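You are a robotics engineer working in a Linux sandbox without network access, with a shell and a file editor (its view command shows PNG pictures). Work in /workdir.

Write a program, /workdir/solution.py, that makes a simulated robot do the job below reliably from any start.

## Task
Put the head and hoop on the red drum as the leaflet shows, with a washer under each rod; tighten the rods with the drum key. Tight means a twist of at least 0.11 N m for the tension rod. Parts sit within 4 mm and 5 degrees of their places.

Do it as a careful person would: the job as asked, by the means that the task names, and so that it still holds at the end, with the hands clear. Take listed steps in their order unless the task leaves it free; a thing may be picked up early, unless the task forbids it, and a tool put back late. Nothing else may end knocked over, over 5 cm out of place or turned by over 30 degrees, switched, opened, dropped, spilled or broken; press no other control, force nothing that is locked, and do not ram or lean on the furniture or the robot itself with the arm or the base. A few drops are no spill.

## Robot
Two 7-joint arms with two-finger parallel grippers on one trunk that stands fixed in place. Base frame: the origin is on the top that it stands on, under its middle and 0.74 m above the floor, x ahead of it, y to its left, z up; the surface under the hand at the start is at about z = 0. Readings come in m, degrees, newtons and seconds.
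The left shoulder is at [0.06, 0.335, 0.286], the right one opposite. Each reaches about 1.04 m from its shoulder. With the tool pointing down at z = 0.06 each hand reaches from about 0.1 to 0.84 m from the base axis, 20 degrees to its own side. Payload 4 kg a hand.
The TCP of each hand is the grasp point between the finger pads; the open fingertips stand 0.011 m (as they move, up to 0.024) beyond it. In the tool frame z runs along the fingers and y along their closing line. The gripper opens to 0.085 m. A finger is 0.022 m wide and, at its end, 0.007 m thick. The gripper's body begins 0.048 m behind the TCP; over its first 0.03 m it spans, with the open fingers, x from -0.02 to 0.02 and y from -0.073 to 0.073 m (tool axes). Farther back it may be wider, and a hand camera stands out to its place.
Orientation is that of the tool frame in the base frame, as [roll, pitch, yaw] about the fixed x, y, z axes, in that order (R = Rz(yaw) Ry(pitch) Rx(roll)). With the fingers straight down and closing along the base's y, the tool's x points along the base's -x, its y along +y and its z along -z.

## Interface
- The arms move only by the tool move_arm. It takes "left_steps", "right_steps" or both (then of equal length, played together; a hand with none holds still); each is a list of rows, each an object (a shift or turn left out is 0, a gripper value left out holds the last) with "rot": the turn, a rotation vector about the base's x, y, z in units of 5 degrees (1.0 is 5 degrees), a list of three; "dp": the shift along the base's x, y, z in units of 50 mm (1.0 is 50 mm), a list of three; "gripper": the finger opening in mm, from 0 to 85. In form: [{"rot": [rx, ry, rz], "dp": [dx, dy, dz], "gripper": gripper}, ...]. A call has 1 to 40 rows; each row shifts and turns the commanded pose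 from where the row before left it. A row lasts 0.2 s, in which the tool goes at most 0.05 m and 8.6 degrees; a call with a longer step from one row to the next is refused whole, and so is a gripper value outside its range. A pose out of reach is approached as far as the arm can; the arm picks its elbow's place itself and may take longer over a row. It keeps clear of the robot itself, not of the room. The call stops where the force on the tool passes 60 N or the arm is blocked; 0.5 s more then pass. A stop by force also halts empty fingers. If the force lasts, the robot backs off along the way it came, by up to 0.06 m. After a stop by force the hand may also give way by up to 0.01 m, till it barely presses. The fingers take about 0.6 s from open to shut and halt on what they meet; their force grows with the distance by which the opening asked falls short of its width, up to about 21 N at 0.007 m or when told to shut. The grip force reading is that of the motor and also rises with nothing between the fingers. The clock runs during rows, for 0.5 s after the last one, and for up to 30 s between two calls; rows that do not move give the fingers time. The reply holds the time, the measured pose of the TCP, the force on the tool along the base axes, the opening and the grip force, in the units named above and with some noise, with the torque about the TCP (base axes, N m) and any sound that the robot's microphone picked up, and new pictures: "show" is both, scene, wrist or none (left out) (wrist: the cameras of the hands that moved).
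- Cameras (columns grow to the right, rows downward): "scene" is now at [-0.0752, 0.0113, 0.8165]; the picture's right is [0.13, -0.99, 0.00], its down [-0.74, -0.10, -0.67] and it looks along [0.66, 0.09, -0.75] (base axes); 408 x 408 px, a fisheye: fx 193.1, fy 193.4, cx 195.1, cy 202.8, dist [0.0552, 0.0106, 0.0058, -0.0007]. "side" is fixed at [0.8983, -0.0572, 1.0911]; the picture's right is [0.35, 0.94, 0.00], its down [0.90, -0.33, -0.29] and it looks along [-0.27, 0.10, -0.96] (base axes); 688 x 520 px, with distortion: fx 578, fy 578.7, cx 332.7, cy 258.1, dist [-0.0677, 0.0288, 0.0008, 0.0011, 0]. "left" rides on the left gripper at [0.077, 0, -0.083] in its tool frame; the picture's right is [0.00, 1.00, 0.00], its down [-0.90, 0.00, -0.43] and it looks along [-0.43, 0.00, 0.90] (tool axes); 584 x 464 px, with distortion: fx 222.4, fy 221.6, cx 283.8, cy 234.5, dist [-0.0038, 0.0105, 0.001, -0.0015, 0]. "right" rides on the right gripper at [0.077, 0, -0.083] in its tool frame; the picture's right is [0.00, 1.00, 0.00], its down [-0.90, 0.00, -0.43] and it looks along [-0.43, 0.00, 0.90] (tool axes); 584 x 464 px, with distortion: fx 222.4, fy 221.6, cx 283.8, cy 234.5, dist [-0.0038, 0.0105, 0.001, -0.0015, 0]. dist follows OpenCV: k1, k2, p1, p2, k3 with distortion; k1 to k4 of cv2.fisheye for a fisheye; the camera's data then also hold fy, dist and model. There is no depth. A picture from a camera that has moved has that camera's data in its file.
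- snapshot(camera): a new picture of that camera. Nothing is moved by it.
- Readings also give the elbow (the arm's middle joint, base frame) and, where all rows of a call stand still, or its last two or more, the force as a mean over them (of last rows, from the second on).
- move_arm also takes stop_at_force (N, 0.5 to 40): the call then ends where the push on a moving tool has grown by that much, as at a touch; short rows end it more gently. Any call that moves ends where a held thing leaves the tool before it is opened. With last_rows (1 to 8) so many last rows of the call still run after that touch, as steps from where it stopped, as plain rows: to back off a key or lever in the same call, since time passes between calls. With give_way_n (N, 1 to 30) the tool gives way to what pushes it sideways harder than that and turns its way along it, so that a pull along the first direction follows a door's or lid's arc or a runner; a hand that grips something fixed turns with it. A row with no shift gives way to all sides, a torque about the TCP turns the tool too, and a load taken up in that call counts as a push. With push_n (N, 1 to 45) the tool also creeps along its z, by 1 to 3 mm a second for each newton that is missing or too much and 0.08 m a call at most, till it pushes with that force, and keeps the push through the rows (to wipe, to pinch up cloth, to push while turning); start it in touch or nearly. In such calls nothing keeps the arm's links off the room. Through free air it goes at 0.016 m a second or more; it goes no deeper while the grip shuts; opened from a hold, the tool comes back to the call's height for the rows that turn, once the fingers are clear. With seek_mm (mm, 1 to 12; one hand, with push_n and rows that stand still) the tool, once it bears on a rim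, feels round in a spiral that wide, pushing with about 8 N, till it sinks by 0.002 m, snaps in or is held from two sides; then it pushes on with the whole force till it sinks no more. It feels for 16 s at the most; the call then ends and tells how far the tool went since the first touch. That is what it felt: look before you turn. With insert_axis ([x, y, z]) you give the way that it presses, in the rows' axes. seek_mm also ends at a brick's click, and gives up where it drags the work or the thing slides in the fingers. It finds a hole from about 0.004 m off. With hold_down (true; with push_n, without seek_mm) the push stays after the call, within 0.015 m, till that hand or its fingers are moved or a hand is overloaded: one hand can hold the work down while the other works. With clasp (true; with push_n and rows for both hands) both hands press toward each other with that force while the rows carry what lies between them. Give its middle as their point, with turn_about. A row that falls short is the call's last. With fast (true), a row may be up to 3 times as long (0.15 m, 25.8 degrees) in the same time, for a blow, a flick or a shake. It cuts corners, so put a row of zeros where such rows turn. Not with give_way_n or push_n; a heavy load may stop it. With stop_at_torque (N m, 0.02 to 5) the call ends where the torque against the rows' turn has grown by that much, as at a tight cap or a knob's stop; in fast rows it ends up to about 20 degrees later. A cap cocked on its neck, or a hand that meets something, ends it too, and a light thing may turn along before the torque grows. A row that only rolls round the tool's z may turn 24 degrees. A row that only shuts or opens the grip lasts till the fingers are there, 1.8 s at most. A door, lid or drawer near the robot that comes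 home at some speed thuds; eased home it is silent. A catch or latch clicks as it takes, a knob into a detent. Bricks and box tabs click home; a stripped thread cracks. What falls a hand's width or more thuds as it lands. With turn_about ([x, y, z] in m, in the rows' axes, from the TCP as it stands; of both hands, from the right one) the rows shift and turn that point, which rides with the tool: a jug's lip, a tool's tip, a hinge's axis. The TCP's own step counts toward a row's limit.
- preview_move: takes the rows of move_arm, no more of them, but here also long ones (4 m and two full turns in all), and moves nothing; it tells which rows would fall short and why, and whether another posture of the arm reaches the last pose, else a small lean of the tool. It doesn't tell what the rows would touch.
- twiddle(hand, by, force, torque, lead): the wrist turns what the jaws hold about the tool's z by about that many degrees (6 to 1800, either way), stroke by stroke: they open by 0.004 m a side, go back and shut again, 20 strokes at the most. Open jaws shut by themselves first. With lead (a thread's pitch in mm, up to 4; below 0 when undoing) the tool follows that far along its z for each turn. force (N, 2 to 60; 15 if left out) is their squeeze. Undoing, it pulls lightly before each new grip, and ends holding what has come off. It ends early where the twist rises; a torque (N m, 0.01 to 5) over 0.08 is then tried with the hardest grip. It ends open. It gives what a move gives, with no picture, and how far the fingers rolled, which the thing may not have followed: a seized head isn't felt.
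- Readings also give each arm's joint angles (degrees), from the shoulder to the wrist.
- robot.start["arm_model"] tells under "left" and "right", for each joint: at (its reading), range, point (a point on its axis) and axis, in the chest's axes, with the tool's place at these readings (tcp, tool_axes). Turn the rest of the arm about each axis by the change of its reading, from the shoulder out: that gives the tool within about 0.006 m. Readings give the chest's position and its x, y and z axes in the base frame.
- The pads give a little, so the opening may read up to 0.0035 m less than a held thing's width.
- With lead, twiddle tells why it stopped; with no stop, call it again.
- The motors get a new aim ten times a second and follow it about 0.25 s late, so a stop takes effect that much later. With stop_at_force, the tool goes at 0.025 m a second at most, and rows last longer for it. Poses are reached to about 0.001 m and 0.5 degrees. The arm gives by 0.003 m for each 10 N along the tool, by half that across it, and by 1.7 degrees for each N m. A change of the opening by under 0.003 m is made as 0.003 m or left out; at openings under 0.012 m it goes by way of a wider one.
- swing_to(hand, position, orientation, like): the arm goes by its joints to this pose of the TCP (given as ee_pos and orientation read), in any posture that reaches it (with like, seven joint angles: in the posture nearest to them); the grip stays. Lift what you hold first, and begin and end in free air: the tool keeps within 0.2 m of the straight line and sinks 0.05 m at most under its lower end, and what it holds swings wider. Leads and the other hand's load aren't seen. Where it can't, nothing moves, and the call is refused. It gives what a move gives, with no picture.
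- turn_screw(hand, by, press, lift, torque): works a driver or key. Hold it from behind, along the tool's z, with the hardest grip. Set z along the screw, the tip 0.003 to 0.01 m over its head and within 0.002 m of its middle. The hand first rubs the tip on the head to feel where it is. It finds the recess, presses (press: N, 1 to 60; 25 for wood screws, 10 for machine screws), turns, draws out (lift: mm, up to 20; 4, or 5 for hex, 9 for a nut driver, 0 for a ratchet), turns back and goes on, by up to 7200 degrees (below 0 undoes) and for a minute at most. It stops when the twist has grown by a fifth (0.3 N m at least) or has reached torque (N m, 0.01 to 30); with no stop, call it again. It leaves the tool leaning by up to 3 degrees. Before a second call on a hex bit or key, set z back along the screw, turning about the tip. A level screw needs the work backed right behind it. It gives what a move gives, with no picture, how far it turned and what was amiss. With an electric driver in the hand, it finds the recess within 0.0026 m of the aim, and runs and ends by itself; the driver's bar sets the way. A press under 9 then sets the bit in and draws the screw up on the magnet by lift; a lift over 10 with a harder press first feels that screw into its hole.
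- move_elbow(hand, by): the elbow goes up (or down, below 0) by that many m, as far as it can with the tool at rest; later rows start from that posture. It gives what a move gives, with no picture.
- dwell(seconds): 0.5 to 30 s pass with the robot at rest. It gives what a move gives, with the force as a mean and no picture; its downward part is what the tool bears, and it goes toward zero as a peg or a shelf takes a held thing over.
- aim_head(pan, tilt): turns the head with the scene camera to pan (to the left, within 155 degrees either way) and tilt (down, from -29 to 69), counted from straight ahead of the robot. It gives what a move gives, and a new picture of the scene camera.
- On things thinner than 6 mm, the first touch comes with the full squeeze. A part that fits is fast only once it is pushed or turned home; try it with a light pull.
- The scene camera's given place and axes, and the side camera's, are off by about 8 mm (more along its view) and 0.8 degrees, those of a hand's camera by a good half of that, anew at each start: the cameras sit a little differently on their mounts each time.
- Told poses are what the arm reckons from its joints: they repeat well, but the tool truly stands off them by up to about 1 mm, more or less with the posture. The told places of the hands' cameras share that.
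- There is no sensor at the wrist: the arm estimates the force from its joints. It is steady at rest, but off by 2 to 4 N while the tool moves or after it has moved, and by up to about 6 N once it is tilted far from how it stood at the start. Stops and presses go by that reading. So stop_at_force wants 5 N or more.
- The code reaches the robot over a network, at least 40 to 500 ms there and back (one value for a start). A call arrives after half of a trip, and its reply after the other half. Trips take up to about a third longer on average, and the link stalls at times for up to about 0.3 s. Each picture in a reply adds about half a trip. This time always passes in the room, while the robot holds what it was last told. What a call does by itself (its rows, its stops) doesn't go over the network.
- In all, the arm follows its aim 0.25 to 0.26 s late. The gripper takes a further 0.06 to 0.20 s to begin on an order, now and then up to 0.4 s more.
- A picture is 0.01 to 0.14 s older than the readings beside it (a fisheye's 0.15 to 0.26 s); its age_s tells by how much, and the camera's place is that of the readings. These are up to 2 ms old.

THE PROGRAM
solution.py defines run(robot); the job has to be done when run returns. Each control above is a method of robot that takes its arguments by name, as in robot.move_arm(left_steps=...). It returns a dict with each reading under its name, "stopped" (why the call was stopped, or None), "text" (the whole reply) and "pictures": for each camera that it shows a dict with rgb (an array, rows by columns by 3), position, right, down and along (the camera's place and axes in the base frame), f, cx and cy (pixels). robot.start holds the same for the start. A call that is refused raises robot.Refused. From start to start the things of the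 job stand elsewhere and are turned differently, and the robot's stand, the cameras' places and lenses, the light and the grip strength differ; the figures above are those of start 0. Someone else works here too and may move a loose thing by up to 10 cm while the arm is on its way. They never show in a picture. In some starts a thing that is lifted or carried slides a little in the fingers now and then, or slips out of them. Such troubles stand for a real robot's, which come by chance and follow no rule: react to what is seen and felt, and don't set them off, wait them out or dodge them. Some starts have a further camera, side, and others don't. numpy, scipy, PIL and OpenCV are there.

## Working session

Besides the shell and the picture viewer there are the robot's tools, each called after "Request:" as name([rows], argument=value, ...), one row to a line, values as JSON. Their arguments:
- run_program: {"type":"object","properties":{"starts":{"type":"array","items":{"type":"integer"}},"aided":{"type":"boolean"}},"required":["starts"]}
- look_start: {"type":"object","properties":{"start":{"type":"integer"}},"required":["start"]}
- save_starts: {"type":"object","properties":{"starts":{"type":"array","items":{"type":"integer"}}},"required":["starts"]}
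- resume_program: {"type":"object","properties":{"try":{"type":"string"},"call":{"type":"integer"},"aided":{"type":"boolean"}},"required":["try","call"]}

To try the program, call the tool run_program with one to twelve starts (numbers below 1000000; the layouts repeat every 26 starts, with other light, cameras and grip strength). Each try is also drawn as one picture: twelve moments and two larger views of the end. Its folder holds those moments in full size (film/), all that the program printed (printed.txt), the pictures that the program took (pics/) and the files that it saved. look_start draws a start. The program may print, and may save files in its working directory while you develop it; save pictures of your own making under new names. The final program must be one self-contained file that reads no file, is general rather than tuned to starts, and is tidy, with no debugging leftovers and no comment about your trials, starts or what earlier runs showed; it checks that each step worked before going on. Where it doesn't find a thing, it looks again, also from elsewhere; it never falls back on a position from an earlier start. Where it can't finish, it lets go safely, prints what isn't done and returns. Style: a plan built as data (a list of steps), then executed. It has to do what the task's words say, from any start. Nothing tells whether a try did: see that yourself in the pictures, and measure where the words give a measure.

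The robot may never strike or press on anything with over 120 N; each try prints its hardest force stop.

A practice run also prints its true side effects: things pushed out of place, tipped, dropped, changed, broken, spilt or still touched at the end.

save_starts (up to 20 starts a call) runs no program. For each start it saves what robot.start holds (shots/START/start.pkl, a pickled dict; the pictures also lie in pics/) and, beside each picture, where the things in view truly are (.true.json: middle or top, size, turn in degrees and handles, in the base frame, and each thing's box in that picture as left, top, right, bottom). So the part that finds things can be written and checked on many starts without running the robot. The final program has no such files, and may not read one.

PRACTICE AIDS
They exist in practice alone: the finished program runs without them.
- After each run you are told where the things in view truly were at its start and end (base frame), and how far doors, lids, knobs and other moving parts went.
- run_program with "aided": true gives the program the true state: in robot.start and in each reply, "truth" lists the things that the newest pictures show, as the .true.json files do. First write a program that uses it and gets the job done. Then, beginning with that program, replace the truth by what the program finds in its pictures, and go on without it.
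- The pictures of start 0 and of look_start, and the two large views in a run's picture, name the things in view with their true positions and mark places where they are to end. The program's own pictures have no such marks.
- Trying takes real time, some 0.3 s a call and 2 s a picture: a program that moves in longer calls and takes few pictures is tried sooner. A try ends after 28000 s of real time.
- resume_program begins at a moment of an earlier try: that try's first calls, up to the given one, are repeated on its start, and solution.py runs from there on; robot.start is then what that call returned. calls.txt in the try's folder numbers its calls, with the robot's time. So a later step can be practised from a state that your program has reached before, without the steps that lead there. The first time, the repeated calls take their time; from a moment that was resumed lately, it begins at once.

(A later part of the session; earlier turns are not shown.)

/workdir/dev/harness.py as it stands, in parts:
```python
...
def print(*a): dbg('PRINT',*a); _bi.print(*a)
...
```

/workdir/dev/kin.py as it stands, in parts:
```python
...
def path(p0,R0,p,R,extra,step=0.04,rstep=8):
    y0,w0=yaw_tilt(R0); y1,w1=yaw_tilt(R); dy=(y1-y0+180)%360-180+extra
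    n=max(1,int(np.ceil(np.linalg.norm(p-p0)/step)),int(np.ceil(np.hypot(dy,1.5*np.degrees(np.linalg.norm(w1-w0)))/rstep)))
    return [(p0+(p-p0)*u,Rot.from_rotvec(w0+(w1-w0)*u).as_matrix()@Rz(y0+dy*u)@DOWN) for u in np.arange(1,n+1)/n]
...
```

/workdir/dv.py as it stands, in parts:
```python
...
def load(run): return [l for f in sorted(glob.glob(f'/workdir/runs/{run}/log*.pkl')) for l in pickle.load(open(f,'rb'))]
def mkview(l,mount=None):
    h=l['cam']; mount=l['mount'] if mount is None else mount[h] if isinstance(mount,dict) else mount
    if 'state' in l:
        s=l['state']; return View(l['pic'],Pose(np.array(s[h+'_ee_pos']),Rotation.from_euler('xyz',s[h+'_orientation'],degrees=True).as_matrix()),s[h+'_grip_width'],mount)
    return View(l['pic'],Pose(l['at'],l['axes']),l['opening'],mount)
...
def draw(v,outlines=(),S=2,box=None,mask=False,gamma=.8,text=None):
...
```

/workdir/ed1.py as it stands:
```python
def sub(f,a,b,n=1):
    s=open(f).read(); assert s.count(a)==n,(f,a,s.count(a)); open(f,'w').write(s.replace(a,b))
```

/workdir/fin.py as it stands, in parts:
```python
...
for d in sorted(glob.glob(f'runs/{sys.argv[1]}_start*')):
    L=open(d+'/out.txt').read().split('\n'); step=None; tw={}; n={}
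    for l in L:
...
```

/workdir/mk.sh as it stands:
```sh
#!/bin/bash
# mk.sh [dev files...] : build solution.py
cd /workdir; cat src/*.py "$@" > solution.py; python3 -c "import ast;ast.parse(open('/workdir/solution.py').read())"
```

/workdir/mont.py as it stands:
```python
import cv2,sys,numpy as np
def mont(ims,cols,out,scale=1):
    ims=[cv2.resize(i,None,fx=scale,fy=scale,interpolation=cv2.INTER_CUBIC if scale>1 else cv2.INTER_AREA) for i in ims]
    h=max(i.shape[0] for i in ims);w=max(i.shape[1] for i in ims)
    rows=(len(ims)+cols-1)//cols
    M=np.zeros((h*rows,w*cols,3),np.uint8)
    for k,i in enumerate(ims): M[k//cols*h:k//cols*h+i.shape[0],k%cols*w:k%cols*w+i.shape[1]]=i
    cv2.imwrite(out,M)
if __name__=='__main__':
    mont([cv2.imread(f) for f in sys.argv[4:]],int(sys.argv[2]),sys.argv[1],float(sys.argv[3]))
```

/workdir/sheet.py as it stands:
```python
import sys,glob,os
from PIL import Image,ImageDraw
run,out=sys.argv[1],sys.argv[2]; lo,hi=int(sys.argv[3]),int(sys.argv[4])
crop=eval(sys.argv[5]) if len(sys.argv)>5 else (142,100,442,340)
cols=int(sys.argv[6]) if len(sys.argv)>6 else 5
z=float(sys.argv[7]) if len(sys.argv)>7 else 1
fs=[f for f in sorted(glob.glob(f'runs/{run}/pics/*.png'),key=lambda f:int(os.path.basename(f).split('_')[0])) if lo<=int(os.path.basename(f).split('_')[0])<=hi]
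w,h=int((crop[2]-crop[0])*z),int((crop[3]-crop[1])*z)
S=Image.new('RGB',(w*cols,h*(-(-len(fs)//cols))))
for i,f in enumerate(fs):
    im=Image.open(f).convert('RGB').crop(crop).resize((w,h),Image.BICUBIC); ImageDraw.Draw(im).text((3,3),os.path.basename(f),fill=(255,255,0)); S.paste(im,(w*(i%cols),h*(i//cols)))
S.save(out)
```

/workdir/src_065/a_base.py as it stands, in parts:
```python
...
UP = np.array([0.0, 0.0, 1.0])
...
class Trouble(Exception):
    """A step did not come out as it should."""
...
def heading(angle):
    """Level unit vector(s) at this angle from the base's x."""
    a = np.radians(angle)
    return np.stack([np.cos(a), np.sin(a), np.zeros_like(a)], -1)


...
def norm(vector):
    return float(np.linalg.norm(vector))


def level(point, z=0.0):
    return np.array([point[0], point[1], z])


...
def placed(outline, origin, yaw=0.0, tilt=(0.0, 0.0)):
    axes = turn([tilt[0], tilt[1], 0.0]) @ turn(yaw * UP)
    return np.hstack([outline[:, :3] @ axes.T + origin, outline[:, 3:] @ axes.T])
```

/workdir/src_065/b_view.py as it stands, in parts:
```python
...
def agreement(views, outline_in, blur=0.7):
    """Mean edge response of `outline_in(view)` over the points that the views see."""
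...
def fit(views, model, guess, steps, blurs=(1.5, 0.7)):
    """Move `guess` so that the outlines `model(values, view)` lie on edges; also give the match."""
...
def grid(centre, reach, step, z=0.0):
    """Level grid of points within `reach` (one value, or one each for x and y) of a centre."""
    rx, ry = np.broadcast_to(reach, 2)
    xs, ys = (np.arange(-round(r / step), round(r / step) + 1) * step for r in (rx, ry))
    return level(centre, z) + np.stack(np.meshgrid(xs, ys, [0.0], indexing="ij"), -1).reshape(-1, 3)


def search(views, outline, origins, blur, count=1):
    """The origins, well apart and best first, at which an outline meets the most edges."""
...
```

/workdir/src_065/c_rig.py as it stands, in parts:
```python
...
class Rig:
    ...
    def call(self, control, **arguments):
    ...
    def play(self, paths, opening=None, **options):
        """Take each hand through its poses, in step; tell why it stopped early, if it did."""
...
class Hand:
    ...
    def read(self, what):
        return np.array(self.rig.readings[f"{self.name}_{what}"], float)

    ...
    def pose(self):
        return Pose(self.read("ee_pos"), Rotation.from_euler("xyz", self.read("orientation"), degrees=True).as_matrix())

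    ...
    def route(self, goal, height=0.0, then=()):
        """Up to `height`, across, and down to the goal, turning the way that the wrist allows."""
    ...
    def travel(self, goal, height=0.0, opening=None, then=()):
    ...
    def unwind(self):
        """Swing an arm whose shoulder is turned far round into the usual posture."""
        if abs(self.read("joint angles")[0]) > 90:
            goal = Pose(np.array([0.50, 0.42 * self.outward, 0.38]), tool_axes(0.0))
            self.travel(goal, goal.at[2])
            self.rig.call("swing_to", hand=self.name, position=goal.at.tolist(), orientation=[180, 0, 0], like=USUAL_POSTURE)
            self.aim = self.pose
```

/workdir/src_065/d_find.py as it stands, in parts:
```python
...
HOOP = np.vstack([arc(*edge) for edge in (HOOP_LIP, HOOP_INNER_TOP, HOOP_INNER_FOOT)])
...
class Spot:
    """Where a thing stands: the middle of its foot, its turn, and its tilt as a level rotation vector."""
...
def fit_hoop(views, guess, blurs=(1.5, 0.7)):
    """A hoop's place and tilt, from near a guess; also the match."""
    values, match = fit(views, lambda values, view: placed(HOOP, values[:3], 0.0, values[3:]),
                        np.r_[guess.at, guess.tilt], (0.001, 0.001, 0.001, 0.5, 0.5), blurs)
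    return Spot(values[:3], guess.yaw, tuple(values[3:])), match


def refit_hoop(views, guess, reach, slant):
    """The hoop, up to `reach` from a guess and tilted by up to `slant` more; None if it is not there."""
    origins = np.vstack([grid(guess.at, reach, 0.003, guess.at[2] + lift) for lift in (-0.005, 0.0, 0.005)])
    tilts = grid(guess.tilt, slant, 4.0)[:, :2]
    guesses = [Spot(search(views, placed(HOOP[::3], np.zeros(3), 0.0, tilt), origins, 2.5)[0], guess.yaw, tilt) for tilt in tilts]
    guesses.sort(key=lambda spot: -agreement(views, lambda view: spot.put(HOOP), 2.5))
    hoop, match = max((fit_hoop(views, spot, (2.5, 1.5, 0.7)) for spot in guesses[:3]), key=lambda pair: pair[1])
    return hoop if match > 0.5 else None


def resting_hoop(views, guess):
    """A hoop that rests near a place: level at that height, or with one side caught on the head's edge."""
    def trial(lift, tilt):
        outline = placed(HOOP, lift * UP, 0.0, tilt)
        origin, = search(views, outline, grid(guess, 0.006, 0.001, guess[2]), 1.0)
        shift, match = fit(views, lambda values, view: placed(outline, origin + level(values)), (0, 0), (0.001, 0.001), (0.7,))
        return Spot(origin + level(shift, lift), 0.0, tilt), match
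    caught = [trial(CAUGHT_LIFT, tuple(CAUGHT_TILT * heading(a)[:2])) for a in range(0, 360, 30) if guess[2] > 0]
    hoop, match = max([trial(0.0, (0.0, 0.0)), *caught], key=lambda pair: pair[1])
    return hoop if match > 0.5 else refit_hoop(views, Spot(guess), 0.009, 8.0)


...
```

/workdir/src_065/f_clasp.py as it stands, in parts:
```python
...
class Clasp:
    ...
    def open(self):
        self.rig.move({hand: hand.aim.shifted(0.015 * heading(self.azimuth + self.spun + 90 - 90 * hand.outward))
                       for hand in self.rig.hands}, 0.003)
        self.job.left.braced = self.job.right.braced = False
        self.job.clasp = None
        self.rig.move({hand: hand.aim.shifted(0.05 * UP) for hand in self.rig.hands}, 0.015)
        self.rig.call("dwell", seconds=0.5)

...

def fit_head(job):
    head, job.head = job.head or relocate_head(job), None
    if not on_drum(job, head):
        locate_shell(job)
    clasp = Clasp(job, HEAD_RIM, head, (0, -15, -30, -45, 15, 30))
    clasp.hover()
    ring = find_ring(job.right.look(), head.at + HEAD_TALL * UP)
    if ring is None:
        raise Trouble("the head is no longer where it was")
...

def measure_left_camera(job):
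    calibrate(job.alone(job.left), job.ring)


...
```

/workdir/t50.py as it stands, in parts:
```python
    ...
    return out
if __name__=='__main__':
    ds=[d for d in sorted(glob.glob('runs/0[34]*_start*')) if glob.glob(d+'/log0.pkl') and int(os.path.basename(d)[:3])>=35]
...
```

```bash
cd /workdir && cat > t54.py <<'E'
from dv import *
L=load('066_start85')
ims=[]
for i in (30,31):
    v=mkview(L[i]); ims.append(draw(v,[placed(HOOP,np.array([.509,.2282,0]))],S=1))
cv2.imwrite('v/a.png',np.hstack(ims))
E
python3 t54.py
```

```text
(no output)
```

View /workdir/v/a.png

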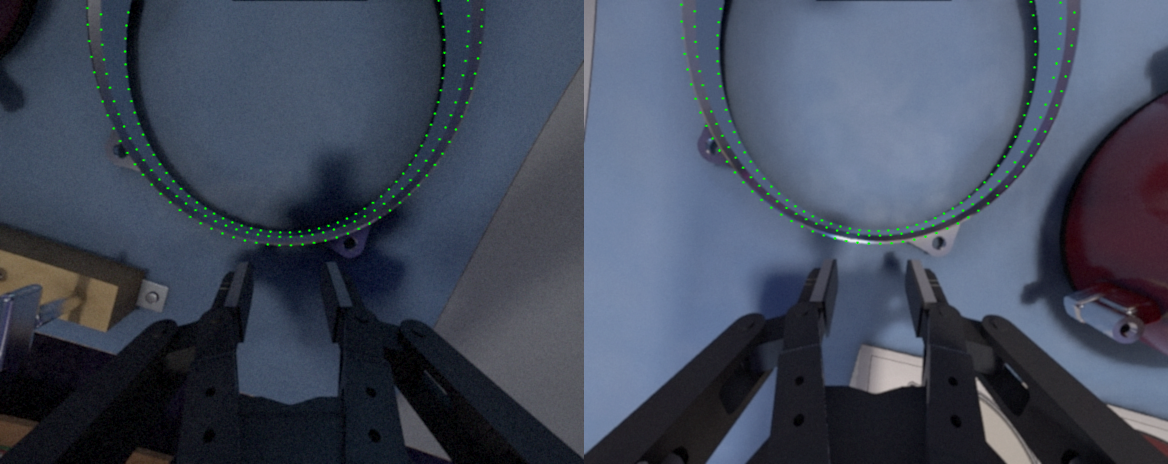

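```bash
cd /workdir && nproc && cat > t55.py <<'E'
from dv import *
import re,sys
from multiprocessing import Pool
def job(d):
    run=d.split('/')[-1]
    try: txt=open(d+'/out.txt').read().split('\n'); L=load(run)
    except Exception: return []
    out=[]
    for i,l in enumerate(txt):
        if l.startswith('FLAT'):
            at=np.array(eval(l[5:l.index(']')+1]))/1000; m=float(l.split()[-1])
            ids=[int(re.search(r'view (\d+)',x).group(1)) for x in txt[max(0,i-4):i] if ' view ' in x][-2:]
            if at[2]>0.001 or m<0.3 or len(ids)<2: continue
            vs=[mkview(L[k]) for k in ids]; wrong=[]
            for r in (0.009,0.012,0.016,0.022,0.03,0.05):
                for a in range(0,360,45):
                    g=at+r*heading(a)
                    o,=search(vs,HOOP,grid(g,0.006,0.001,0),1.0)
                    s,mt=fit(vs,lambda v,view:placed(HOOP,o+level(v)),(0,0),(0.001,0.001),(0.7,))
                    e=norm(o+level(s)-at)
                    if e>0.0025: wrong.append((round(mt,2),round(e*1000,1)))
            out.append((run,m,[round(agreement([v],lambda view:placed(HOOP,at)),2) for v in vs],sorted(wrong)[-2:])); break
    return out
if __name__=='__main__':
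    ds=sorted(glob.glob('runs/04[026]_start*')+glob.glob('runs/06[06]_start*'))
    with Pool(4) as p: R=sum(p.map(job,ds),[])
    for r in sorted(R,key=lambda r:-r[3][-1][0])[:12]: print(*r)
    print('...')
    for r in sorted(R,key=lambda r:r[1])[:6]: print(*r)
E
time python3 t55.py
```

```text
2
040_start10 0.63 [np.float64(0.65), np.float64(0.62)] [(np.float64(0.38), 5.3), (np.float64(0.38), 5.3)]
046_start59 0.64 [np.float64(0.63), np.float64(0.66)] [(np.float64(0.38), 4.7), (np.float64(0.38), 4.7)]
060_start77 0.56 [np.float64(0.54), np.float64(0.57)] [(np.float64(0.38), 5.1), (np.float64(0.38), 5.1)]
040_start18 0.63 [np.float64(0.58), np.float64(0.67)] [(np.float64(0.37), 6.4), (np.float64(0.37), 6.4)]
040_start8 0.58 [np.float64(0.58), np.float64(0.58)] [(np.float64(0.37), 5.5), (np.float64(0.37), 5.5)]
040_start9 0.59 [np.float64(0.5), np.float64(0.68)] [(np.float64(0.37), 5.9), (np.float64(0.37), 5.9)]
042_start0 0.56 [np.float64(0.56), np.float64(0.55)] [(np.float64(0.37), 5.4), (np.float64(0.37), 5.4)]
042_start5 0.56 [np.float64(0.45), np.float64(0.68)] [(np.float64(0.37), 5.7), (np.float64(0.37), 5.7)]
046_start55 0.55 [np.float64(0.56), np.float64(0.54)] [(np.float64(0.37), 4.5), (np.float64(0.37), 4.5)]
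066_start83 0.62 [np.float64(0.6), np.float64(0.64)] [(np.float64(0.37), 5.0), (np.float64(0.37), 5.0)]
042_start3 0.58 [np.float64(0.69), np.float64(0.48)] [(np.float64(0.35), 8.2), (np.float64(0.36), 5.9)]
042_start4 0.6 [np.float64(0.67), np.float64(0.54)] [(np.float64(0.36), 4.5), (np.float64(0.36), 4.5)]
...
066_start85 0.45 [np.float64(0.5), np.float64(0.39)] [(np.float64(0.31), 7.5), (np.float64(0.33), 3.9)]
040_start11 0.49 [np.float64(0.59), np.float64(0.39)] [(np.float64(0.34), 8.9), (np.float64(0.34), 8.9)]
042_start2 0.52 [np.float64(0.34), np.float64(0.72)] [(np.float64(0.34), 4.1), (np.float64(0.34), 4.1)]
060_start75 0.52 [np.float64(0.38), np.float64(0.66)] [(np.float64(0.32), 5.7), (np.float64(0.32), 5.7)]
046_start60 0.53 [np.float64(0.37), np.float64(0.69)] [(np.float64(0.36), 6.5), (np.float64(0.36), 6.5)]
042_start6 0.54 [np.float64(0.38), np.float64(0.71)] [(np.float64(0.33), 6.6), (np.float64(0.34), 8.7)]
real	0m26.902s
user	0m48.926s
sys	0m2.787s
```

```bash
cd /workdir && cat > t56.py <<'E'
from dv import *
import re,sys
from multiprocessing import Pool
def flat(vs,g,reach):
    o,=search(vs,HOOP,grid(g,reach,0.001,g[2]),1.0)
    s,mt=fit(vs,lambda v,view:placed(HOOP,o+level(v)),(0,0),(0.001,0.001),(0.7,))
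    return o+level(s),float(mt)
def job(d):
    run=d.split('/')[-1]
    try: txt=open(d+'/out.txt').read().split('\n'); L=load(run)
    except Exception: return None
    out=dict(run=run,wrong=0,held=[],bare=None); done=False
    for i,l in enumerate(txt):
        ids=[int(re.search(r'view (\d+)',x).group(1)) for x in txt[max(0,i-6):i] if ' view ' in x][-2:]
        if l.startswith('FLAT'):
            at=np.array(eval(l[5:l.index(']')+1]))/1000; m=float(l.split()[-1])
            if at[2]>0.001:
                if out['bare'] is None:
                    k=[j for j,x in enumerate(L) if x['tag']=='fit_head'][-1]; k2=[j for j,x in enumerate(L) if x['tag']=='measure_left_camera'][1]
                    out['bare']=round(max(flat([mkview(L[j])],at,0.006)[1] for j in (k,k2)),2)
                continue
            if m<0.3 or len(ids)<2 or done: continue
            vs=[mkview(L[k]) for k in ids]; done=True
            for r in (0.012,0.018,0.024,0.03,0.05):
                for a in range(0,360,60):
                    g=at+r*heading(a); p,mt=flat(vs,g,0.016)
                    if norm(p-at)>0.0025 and norm(p-g)<0.008: out['wrong']=max(out['wrong'],round(mt,2))
        if '= refit_hoop Spot' in l and len(ids)==2:
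            s=eval(l.split('refit_hoop ')[1]); s.at=np.array(s.at)/1000
            if s.at[2]>0.1: out['held'].append(round(float(fit_hoop([mkview(L[k]) for k in ids],s,(0.7,))[1]),2))
    return out
if __name__=='__main__':
    ds=sorted(glob.glob('runs/04[026]_start*')+glob.glob('runs/06[06]_start*'))
    with Pool(2) as p: R=[r for r in p.map(job,ds) if r]
    print('wrong',sorted(r['wrong'] for r in R)[-8:])
    print('bare',sorted(r['bare'] for r in R if r['bare'] is not None)[-12:])
    print('held',sorted((h,r['run']) for r in R for h in r['held'])[:12], np.median([h for r in R for h in r['held']]))
E
time python3 t56.py; python3 - <<'E'
import glob,re,collections,numpy as np
M=collections.defaultdict(list)
for d in sorted(glob.glob('/workdir/runs/04[0-9]_start*')+glob.glob('/workdir/runs/06[06]_start*')):
    try: L=open(d+'/out.txt').read().split('\n')
    except: continue
    step=''
    for l in L:
        if l.startswith('STEP'): step=re.sub(r'\d+','',l.split(' real')[0][5:]).strip()
        m=re.match(r'\s+= (\w+) \[.*match ([-\d.]+)',l)
        if m: M[m.group(1),step].append(float(m.group(2)))
        m=re.match(r'\s+= find_turn \([-\d.]+, ([-\d.]+)',l)
        if m: M['find_turn',step].append(float(m.group(1)))
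for k,v in sorted(M.items()): print(k,len(v),np.round(sorted(v)[:6],2),'median',round(np.median(v),2))
E
```

```text
wrong [0, 0, 0, 0, 0, 0, 0, 0]
bare [0.27, 0.27, 0.28, 0.28, 0.28, 0.29, 0.29, 0.29, 0.3, 0.32, 0.34, 0.35]
held [(0.59, '040_start20'), (0.59, '040_start20'), (0.59, '046_start60'), (0.6, '042_start2'), (0.6, '042_start2'), (0.62, '040_start11'), (0.62, '040_start21'), (0.62, '046_start54'), (0.62, '046_start56'), (0.62, '046_start60'), (0.62, '046_start61'), (0.62, '046_start61')] 0.68
('bare_ear', 'put rod  into its lug') 5 [0.33 0.39 0.4  0.52 0.54] median 0.4
('bare_ear', 'put washer  on its ear') 132 [0.3  0.3  0.3  0.3  0.31 0.32] median 0.46
('bare_ear', 'washer') 100 [0.07 0.24 0.27 0.32 0.34 0.35] median 0.44
('find_turn', '') 4 [0.51 0.53 0.54 0.55] median 0.54
('find_turn', 'back') 3 [0.2  0.21 0.22] median 0.21
('find_turn', 'key') 11 [0.16 0.17 0.17 0.18 0.2  0.21] median 0.21
('find_turn', 'put rod  into its lug') 12 [0.17 0.2  0.21 0.21 0.21 0.22] median 0.23
('find_turn', 'put the head on the shell') 75 [0.37 0.41 0.41 0.42 0.44 0.45] median 0.61
('find_turn', 'put the hoop on the head') 381 [0.06 0.16 0.17 0.17 0.19 0.2 ] median 0.47
('find_turn', 'rod') 29 [0.12 0.16 0.17 0.17 0.18 0.19] median 0.21
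('find_turn', 'run rod  down') 1 [0.1] median 0.1
('find_turn', 'washer') 13 [-0.    0.    0.01  0.22  0.28  0.28] median 0.33
('key_shape', 'back') 8 [0.32 0.4  0.41 0.56 0.56 0.58] median 0.56
('key_shape', 'drops') 4 [0.46 0.51 0.54 0.59] median 0.52
('key_shape', 'put the key back') 18 [0.41 0.47 0.47 0.48 0.51 0.51] median 0.52
('rack_end', 'back') 8 [0.71 0.73 0.75 0.76 0.78 0.79] median 0.77
('rack_end', 'put the key back') 18 [0.71 0.74 0.75 0.75 0.76 0.76] median 0.77
('racked_key', 'back') 3 [0.34 0.35 0.38] median 0.35
('racked_key', 'drops') 12 [0.53 0.56 0.57 0.57 0.58 0.58] median 0.59
('racked_key', 'key') 45 [0.33 0.33 0.34 0.34 0.35 0.35] median 0.37
('racked_key', 'run rod  down') 27 [0.38 0.39 0.4  0.4  0.42 0.5 ] median 0.58
('racked_key', 'tighten rod') 3 [0.35 0.36 0.36] median 0.36
('racked_rod', 'drops') 48 [0.26 0.3  0.31 0.34 0.34 0.34] median 0.4
('racked_rod', 'put rod  into its lug') 140 [0.31 0.34 0.35 0.35 0.35 0.35] median 0.43
('racked_rod', 'rod') 133 [0.21 0.22 0.22 0.22 0.24 0.27] median 0.4
('rod_shape', 'drops') 13 [0.14 0.17 0.18 0.18 0.19 0.19] median 0.19
('rod_shape', 'rod') 28 [0.16 0.17 0.24 0.25 0.25 0.25] median 0.35
('washer_on_ear', 'put rod  into its lug') 131 [0.23 0.24 0.27 0.28 0.28 0.31] median 0.47
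('washer_on_ear', 'rod') 68 [0.22 0.23 0.24 0.26 0.27 0.29] median 0.46
('washer_shape', 'put rod  into its lug') 29 [0.1  0.11 0.11 0.11 0.12 0.12] median 0.17
('washer_shape', 'put washer  on its ear') 232 [0.37 0.39 0.41 0.41 0.41 0.42] median 0.62
('washer_shape', 'washer') 230 [0.11 0.11 0.12 0.12 0.13 0.13] median 0.55
real	0m54.962s
user	1m44.636s
sys	0m2.570s
```

```bash
cd /workdir && python3 - <<'E'
from ed1 import sub
sub('src/d_find.py','''    def trial(lift, tilt):
        outline = placed(HOOP, lift * UP, 0.0, tilt)
        origin, = search(views, outline, grid(guess, 0.006, 0.001, guess[2]), 1.0)
''','''    on_table = guess[2] == 0  # where it mirrors the mat, and so stands out less than on the white head

    def trial(lift, tilt):
        outline = placed(HOOP, lift * UP, 0.0, tilt)
        origin, = search(views, outline, grid(guess, 0.016 if on_table else 0.006, 0.001, guess[2]), 1.0)
''')
sub('src/d_find.py','''for a in range(0, 360, 30) if guess[2] > 0]''','''for a in range(0, 360, 30) if not on_table]''')
sub('src/d_find.py','''    return hoop if match > 0.5 else refit_hoop(views, Spot(guess), 0.009, 8.0)''','''    return hoop if match > (0.28 if on_table else 0.5) else refit_hoop(views, Spot(guess), 0.009, 8.0)''')
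E
grep -l "out of reach\|at its end" runs/04[0-6]_*/out.txt runs/06*/out.txt | wc -l; grep -h "at its end" runs/04[0-6]_*/out.txt runs/06*/out.txt | sed 's/.*>> //' | cut -c1-110 | sed 's/row [0-9]*/row/g' | sort | uniq -c | sort -rn | head; grep -c "did not get there" runs/0[3-6]*/printed.txt | grep -v ":0"; cat src/h_key.py
```

```text
11
      5 left hand out of reach, approached as far as the arm can: row (row: joint 6 at its end (1 is at the shou
      3 right hand out of reach, approached as far as the arm can: row (row: joint 4 at its end (1 is at the sho
      2 right hand out of reach, approached as far as the arm can: row (row: joint 6 at its end (1 is at the sho
      2 left hand out of reach, approached as far as the arm can: row (row: joint 4 at its end (1 is at the shou
      1 right hand out of reach, approached as far as the arm can: row (row: joint 1 at its end (1 is at the sho
      1 left hand out of reach, approached as far as the arm can: row (row: joint 3, 4 at its end (1 is at the s
      1 left hand out of reach, approached as far as the arm can: row (row: joint 1, 6 at its end (1 is at the sho
runs/038_start12/printed.txt:3
runs/038_start18/printed.txt:3
runs/038_start9/printed.txt:3
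runs/043_start26/printed.txt:3
runs/043_start32/printed.txt:3
runs/045_start38/printed.txt:1
runs/045_start39/printed.txt:1
runs/045_start42/printed.txt:1
runs/045_start43/printed.txt:1
runs/045_start44/printed.txt:1
runs/045_start45/printed.txt:1
runs/045_start47/printed.txt:1
runs/065_start85/printed.txt:1
runs/066_start85/printed.txt:1


# ---------------------------------------------------------------- the key

KEY_CLEAR, KEY_LOOSE = 0.056, 0.013  # an opening clear of the wing, and one that drives it without dragging the drum
KEY_SLACK, LOOSE_SLACK, KEY_GIVE = 6.5, 20.0, 10.0  # degrees of play on a rod and in loose fingers, and of give per N m
KEY_TRIES = [(0.0, 0.0, 0.0), (0.0012, 0.0, 0.0), (-0.0012, 0.0, 0.0), (0.0, 0.001, 0.0), (0.0, -0.001, 0.0),
             (0.0, 0.0, 11.0), (0.0, 0.0, -11.0), (0.0025, 0.0, 0.0), (-0.0025, 0.0, 0.0),
             (0.0, 0.0, 23.0), (0.0, 0.0, -23.0), (0.0, 0.0, 35.0), (0.0, 0.0, -35.0), (0.0, 0.0, 45.0)]
WING_TOP = [(x, KEY_TALL) for x in np.linspace(-0.018, 0.018, 30)]  # smooth in a picture
WING_GLINT = [(0.0212, 0.0397), (0.0220, 0.0392), (0.0227, 0.0383)]  # the rounding, which mirrors the room
RUN_IN, TIGHT_STEP = 2130.0, 8.0  # the turn that leaves a collar just over its washer, and the steps after it
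TWIST = 0.22  # N m, twice what counts as tight


@dataclass
class KeySeat(Spot):
    """Where the key was left on a rod, with the rod's number."""
    index: int = 0


def wing_ends(eye):
    """The two rounded ends of the key's wing, as seen from an eye in line with it."""
    caps = []
    for x, z, out, spread in ((0.020, 0.028, 1, 65), (-0.020, 0.037, -1, 40)):
        sight = (x, 0.0, z) - eye * (1, 0, 1)
        axes = np.array([out * np.cross(sight, (0.0, 1.0, 0.0)) / norm(sight), (0.0, 1.0, 0.0), (0.0, 0.0, 0.0)])
        cap = arc(0.0033, 0.0, 11, -spread, spread, (-0.0003, 0.0))
        caps.append(np.hstack([cap[:, :3] @ axes + (x, 0.0, z), cap[:, 3:] @ axes]))
    return np.vstack(caps)


def key_offset(view, grasp, direction, offsets):
    """By which of these offsets along a direction of the tool the held key sits off its believed place."""
    key = Spot(view.pose.point(grasp.tip), view.pose.side)
    ends = key.put(wing_ends(turn(-key.yaw * UP) @ (view.eye - key.at)))
    top, glint = (key.put(np.array([(x, 0.0, z, 0.0, 1.0, 0.0) for x, z in line])) for line in (WING_TOP, WING_GLINT))
    scores = []
    for aside in (-0.0005, 0.0, 0.0005):
        shifts = np.pad((np.outer(offsets, direction) + (0.0, aside, 0.0)) @ view.pose.axes.T, ((0, 0), (0, 3)))[:, None]
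        scores.append(view.edges(ends + shifts).mean(1) + 0.5 * view.edges(glint + shifts).mean(1)
                      - 0.5 * view.edges(top + shifts).max(1).clip(0))
    return offsets[(np.max(scores, 0) - 0.08 * np.minimum((offsets / 0.003) ** 2, 1)).argmax()]


def gauge_key(grasp):
    """Measure where along its wing the fingers hold the key, while it still stands on its seat."""
    grasp.tip[0] += key_offset(grasp.hand.look(), grasp, (1.0, 0.0, 0.0), np.arange(-80, 81) * 0.0001)


def look_past_key(grasp):
    """A view from the hand that carries the key; it also shows whether the key has slid down."""
    grasp.check()
    view = grasp.hand.look()
    slid = key_offset(view, grasp, UP, np.arange(-20, 121) * 0.0001)
    grasp.tip[2] += slid if slid > 0.0025 else 0.0
    return view


def stroke(pose, angle, shift=np.zeros(3)):
    """Poses that roll a tool clockwise by an angle, with a shift halfway."""
    rolls = [pose.turned(-angle * u, pose.at) for u in np.linspace(0, 1, int(abs(angle) // 23) + 2)]
    half = len(rolls) // 2
    return rolls[1:half + 1] + [roll.shifted(shift) for roll in rolls[half:]]


def roll(hand, angle):
    hand.rig.play({hand: stroke(hand.aim, angle)})


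def best_side(hand, foot, sides):
    """The heading of the key's wing from which the wrist has the most room for a half turn."""
    def strain(side):
        pose = KEY.pose(foot + 0.03 * UP, side)
        way = hand.route(pose, CRUISE, stroke(pose, 180))
        return max(abs(hand.wrist_angles(way + stroke(pose, 180))).max(), 150) + 0.2 * len(way)
    return min(sides, key=strain)


def key_reach(job, hand, index):
    return hand.spare_reach(KEY.pose(job.rods[index].socket + 0.012 * UP, 0.0))


def lift_key(job):
    """Draw the key off its rod; it comes freely only once the twist is taken off it."""
    if job.key_on is None:
        return
    grasp, hand = job.held, job.held.hand
    for back in (KEY_SLACK, 3.0, 3.0, -9.0):
        roll(hand, -back)
        hand.grip(0.0)
        grasp.check()
        gauge_key(grasp)
        seat, load = hand.pose, min(hand.read("contact_force")[2], 2.0)
        stuck = hand.rise(0.018, 0.004, stop_at_force=8) or load - hand.read("contact_force")[2] > 6.5
        grasp.check()
        if stuck and hand.feel(seat) and hand.pose.at[2] > seat.at[2] + 0.004:
            stuck = hand.rise(0.01)
        if not stuck:
            job.key_on = None
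            return
        grasp.regrip(seat.point(grasp.tip))
    raise Trouble("the key sticks on a rod")


def seat_key(grasp, seat, side):
    grasp.insert(seat + KEY_SOCKET * UP, side, 0.0022, KEY_SOCKET + 0.004, 8.0, KEY_TRIES)


def key_onto(job, index):
    """Set the held key on a rod."""
    grasp, rod, hand = job.held, job.rods[index], job.alone(job.held.hand)
    lift_key(job)
    side = best_side(hand, rod.socket, rod.yaw + 90 * np.arange(4))
    hover = grasp.pose(rod.socket + 0.026 * UP, side)
    hand.travel(hover.shifted(-0.07 * heading(side)), 0.19, then=stroke(hover, 180))
    found = locate([look_past_key(grasp)], over_ear(rod_shape, rod, job.station(index)), Spot(rod.at, rod.yaw), 0.008, 0.35)
    if found is None:
        raise Trouble("a rod was not found in its lug")
    rod.at = found.at
    hand.move(grasp.pose(rod.socket + 0.024 * UP, side))
    seat_key(grasp, rod.socket, side)
    job.key_on = index
    grasp.regrip(rod.socket)


def leave_key(job):
    """Let the key stand on the rod below the hand, which is also where one that has slipped is looked for first."""
    index = min(job.rods, key=lambda k: norm(job.rods[k].socket - job.held.foot))
    job.key, job.key_on = KeySeat(job.rods[index].socket, job.held.hand.pose.side + job.key_flip, index=index), None
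    let_go(job, 0.025)


def take_key(job, wanted):
    """Take hold of the key: on the rod that it was last on, else on its peg, else where it has fallen."""
    key, home = job.key, KEY.home(job)
    if key is not None:
        hand = job.alone(max(job.rig.hands, key=lambda hand: (min(key_reach(job, hand, key.index), 0.004), hand is wanted)))
        side = best_side(hand, key.at, (key.yaw, key.yaw + 180))
        hand.travel(KEY.pose(key.at + 0.022 * UP, side), CRUISE, KEY.opening)
        if seize(job, hand, KEY, key.at, side):
            job.key_on, job.key_flip = key.index, key.yaw - side
            return
    job.key_on, job.key_flip, at_peg = None, 0.0, job.nearest(KEY.pose(home.at, 0.0))
    grasp = take(job, job.alone(at_peg), KEY, KEY.racked, home, home.yaw) or retrieve(job, KEY, wanted)
    gauge_key(grasp)
    grasp.hand.rise(0.022, 0.005)
    grasp.check()


def pass_key(job, hand):
    """The other hand takes the key over from a rod that both reach."""
    def both_reach(index):
        return min(*(key_reach(job, hand, index) for hand in job.rig.hands), 0.02) + 0.012 * (index == job.key_on)
    relay = max(job.rods, key=both_reach)
    if relay != job.key_on:
        key_onto(job, relay)
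    leave_key(job)
    take_key(job, hand)


class Strokes:
    """Turns of the key on a rod, corrected by how the last ones strayed from the rod's axis."""

    def __init__(self, job, index):
        best = max(job.rig.hands, key=lambda hand: key_reach(job, hand, index))
        if job.held is None:
            take_key(job, best)
        if best is not job.held.hand and key_reach(job, job.held.hand, index) < 0.004:
            pass_key(job, best)
        if job.key_on != index:
            key_onto(job, index)
        self.job, self.hand, self.rod = job, job.held.hand, job.rods[index]
        self.stray, self.shifted, self.relief = np.zeros((3, 3))

    def error(self):
        return self.rod.socket - self.job.held.foot

    def go_back(self):
        """Let the key stand and turn the open hand back by half a turn."""
        hand = self.hand
        hand.rig.play({hand: [hand.aim] + stroke(hand.aim, -180, -self.shifted - ROD_PITCH / 2 * UP)}, KEY_CLEAR)
        self.shifted, self.job.key_flip = np.zeros(3), self.job.key_flip + 180
        if norm(self.error()) > 0.0013:
            self.stray = self.stray - 0.8 * self.error()
            hand.move(hand.aim.shifted(0.8 * self.error()))

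    def turn(self, angle, opening, rest=0, **options):
        """Turn clockwise by an angle, or by as much of it as one stroke gives, with the fingers at an opening."""
        hand, rod = self.hand, self.rod
        if hand.wrist > max(WRIST_END - min(angle, 180), 180 - WRIST_END):
            self.go_back()
        angle, before, wide = min(angle, 180, WRIST_END - hand.wrist), hand.pose.side, hand.opening > KEY_LOOSE + 0.003
        shift, self.relief = self.stray * angle / 180 + self.relief, np.zeros(3)
        way = [hand.aim] * wide + stroke(hand.aim, angle, shift)
        stopped = hand.rig.play({hand: way + way[-1:] * rest}, opening if wide else None, **options)
        if hand.opening < KEY.width - 0.002:
            raise Trouble("the key is no longer in the fingers")
        done = wrap(before - hand.pose.side - angle / 2) + angle / 2
        rod.turned, rod.yaw = rod.turned + done, hand.pose.side + KEY_SLACK
        rod.at, self.shifted = rod.at - ROD_PITCH * done / 360 * UP, self.shifted + shift
        if done > 170:
            self.stray = self.stray + 0.7 * self.error()
        return stopped

    def release(self):
        """Open the fingers with the arm at rest; the fall of the wrist's torque is the rod's twist."""
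        torque, force = self.hand.read("ft_torque"), self.hand.read("contact_force")
        self.hand.grip(KEY.opening)
        self.relief = np.clip(0.0001 * (force - self.hand.read("contact_force")), -0.0005, 0.0005)
        return float(torque[2] - self.hand.read("ft_torque")[2])

    def unwind(self, angle):
        """Turn the open hand back by what the grip gave under the twist."""
        roll(self.hand, -angle)
        self.rod.yaw += angle


def run_down(job, index):
    """Turn a rod in until its collar is just over the washer."""
    strokes = Strokes(job, index)
    hand = strokes.hand
    hand.grip(KEY_LOOSE)
    for _ in range(30):
        if strokes.rod.turned > RUN_IN - 10:
            hand.grip(0.0)
            return job.held.check()
        if strokes.turn(RUN_IN - strokes.rod.turned, KEY_LOOSE, stop_at_torque=0.45) and (twist := strokes.release()) > TWIST:
            return strokes.unwind(KEY_GIVE * twist + LOOSE_SLACK)
    raise Trouble("a rod does not turn")


def tighten(job, index):
    """Turn a rod on in small steps until it has taken the full twist twice running."""
    strokes, last = Strokes(job, index), 0.0
    for _ in range(60):
        strokes.turn(TIGHT_STEP, 0.0, rest=3)
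        twist = strokes.release()
        if min(twist, last + 0.04) > TWIST or twist > 1.6 * TWIST:
            return strokes.unwind(KEY_GIVE * twist)
        last = twist
    raise Trouble("a rod turns without getting tight")


def return_key(job):
    """The key back on its peg, the same way round as it stood."""
    home = KEY.home(job)
    best = job.nearest(KEY.pose(home.at, 0.0))
    if job.held is None:
        take_key(job, best)
    if best is not job.held.hand:
        pass_key(job, best)
    lift_key(job)
    grasp, side = job.held, home.yaw - job.key_flip
    job.alone(best).travel(grasp.pose(home.at + 0.035 * UP, side), CRUISE)
    peg = locate([look_past_key(grasp)], rack_end, home)
    if peg is None:
        raise Trouble("the key's peg was not found")
    seat_key(grasp, peg.at, side)
    job.key = None
    let_go(job, 0.025)
    if locate([best.look()], key_shape, peg, 0.003) is None:
        raise Trouble("the key does not stand on its peg")
```

```bash
cd /workdir && python3 - <<'E'
from ed1 import sub
sub('src/c_rig.py','''            self.travel(goal, goal.at[2])
            self.rig.call("swing_to"''','''            if self.rig.play({self: self.route(goal, goal.at[2])}) or self.pose.at[2] < 0.3:
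                raise Trouble(f"the {self.name} hand did not get into free air")
            self.rig.call("swing_to"''')
E
python3 - <<'E'
import glob,json,os
for f in sorted(glob.glob('/workdir/runs/065_start87/pics/*.json'),key=lambda f:int(os.path.basename(f).split('_')[0]))[-42:]:
    j=json.load(open(f)); print(os.path.basename(f)[:-5],[round(x,3) for x in j['position']],end='; ')
E
ls runs/065_start87/film
```

```text
233_right [0.615, 0.095, 0.299]; 247_left [0.343, 0.073, 0.24]; 250_left [0.755, 0.019, 0.193]; 256_left [0.38, 0.05, 0.299]; 258_left [0.362, 0.064, 0.299]; 271_right [0.38, -0.21, 0.241]; 275_left [0.754, 0.057, 0.194]; 288_right [0.46, 0.001, 0.44]; 290_right [0.497, -0.062, 0.336]; 292_right [0.488, -0.046, 0.335]; 294_right [0.491, 0.01, 0.272]; 296_right [0.551, -0.085, 0.272]; 298_right [0.379, -0.21, 0.242]; 302_left [0.753, 0.057, 0.193]; 310_left [0.408, -0.175, 0.298]; 312_left [0.394, -0.193, 0.298]; 327_right [0.664, -0.174, 0.242]; 339_left [0.754, 0.095, 0.194]; 346_left [0.63, -0.145, 0.3]; 348_left [0.647, -0.158, 0.298]; 362_left [0.771, 0.145, 0.185]; 368_left [0.77, 0.145, 0.163]; 371_left [0.583, 0.052, 0.272]; 412_left [0.579, -0.03, 0.239]; 415_left [0.413, 0.022, 0.272]; 455_left [0.33, 0.026, 0.24]; 458_left [0.436, -0.148, 0.273]; 503_right [0.352, -0.144, 0.24]; 506_right [0.597, -0.12, 0.274]; 577_right [0.593, -0.2, 0.24]; 580_right [0.407, 0.032, 0.267]; 616_right [0.483, 0.043, 0.24]; 619_right [0.579, 0.055, 0.265]; 657_right [0.656, 0.052, 0.24]; 660_right [0.428, -0.137, 0.266]; 706_left [0.505, -0.139, 0.238]; 715_right [0.46, 0.001, 0.44]; 717_right [0.497, -0.061, 0.335]; 719_right [0.489, -0.044, 0.335]; 728_left [0.504, -0.131, 0.24]; 733_left [0.771, 0.143, 0.198]; 738_left [0.772, 0.144, 0.194]; 00_0s.png
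01_37s.png
02_94s.png
03_146s.png
04_239s.png
05_331s.png
06_516s.png
07_714s.png
08_884s.png
09_1033s.png
10_1276s.png
11_1417s.png
```

```bash
cd /workdir && python3 sheet.py 065_start87 v/a.png 717 719 "(100,40,490,430)" 2 1.6
```

```text
(no output)
```

View /workdir/v/a.png

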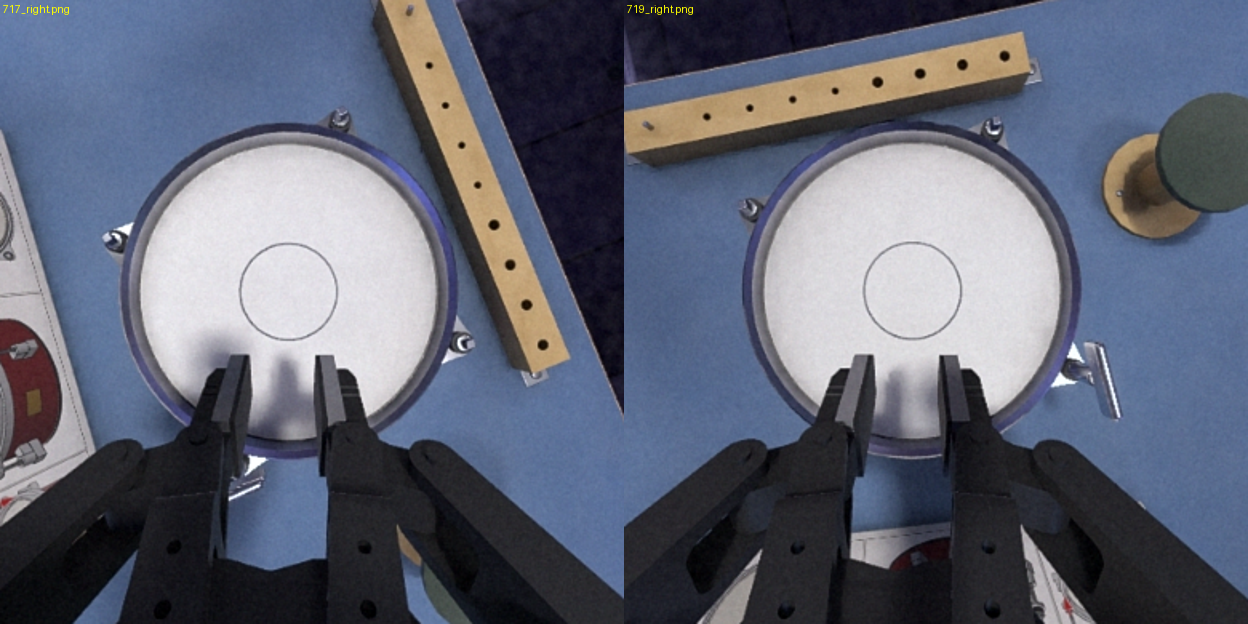

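```bash
cd /workdir && ./mk.sh && python3 unused.py; cp solution.py final_067.py; rm -rf src_067; cp -r src src_067
```

```text
unused ['run']
rod_shape ['eye']
bare_ear ['eye']
rack_end ['eye']
model ['view']
attrs []
undefined set()
long []
```

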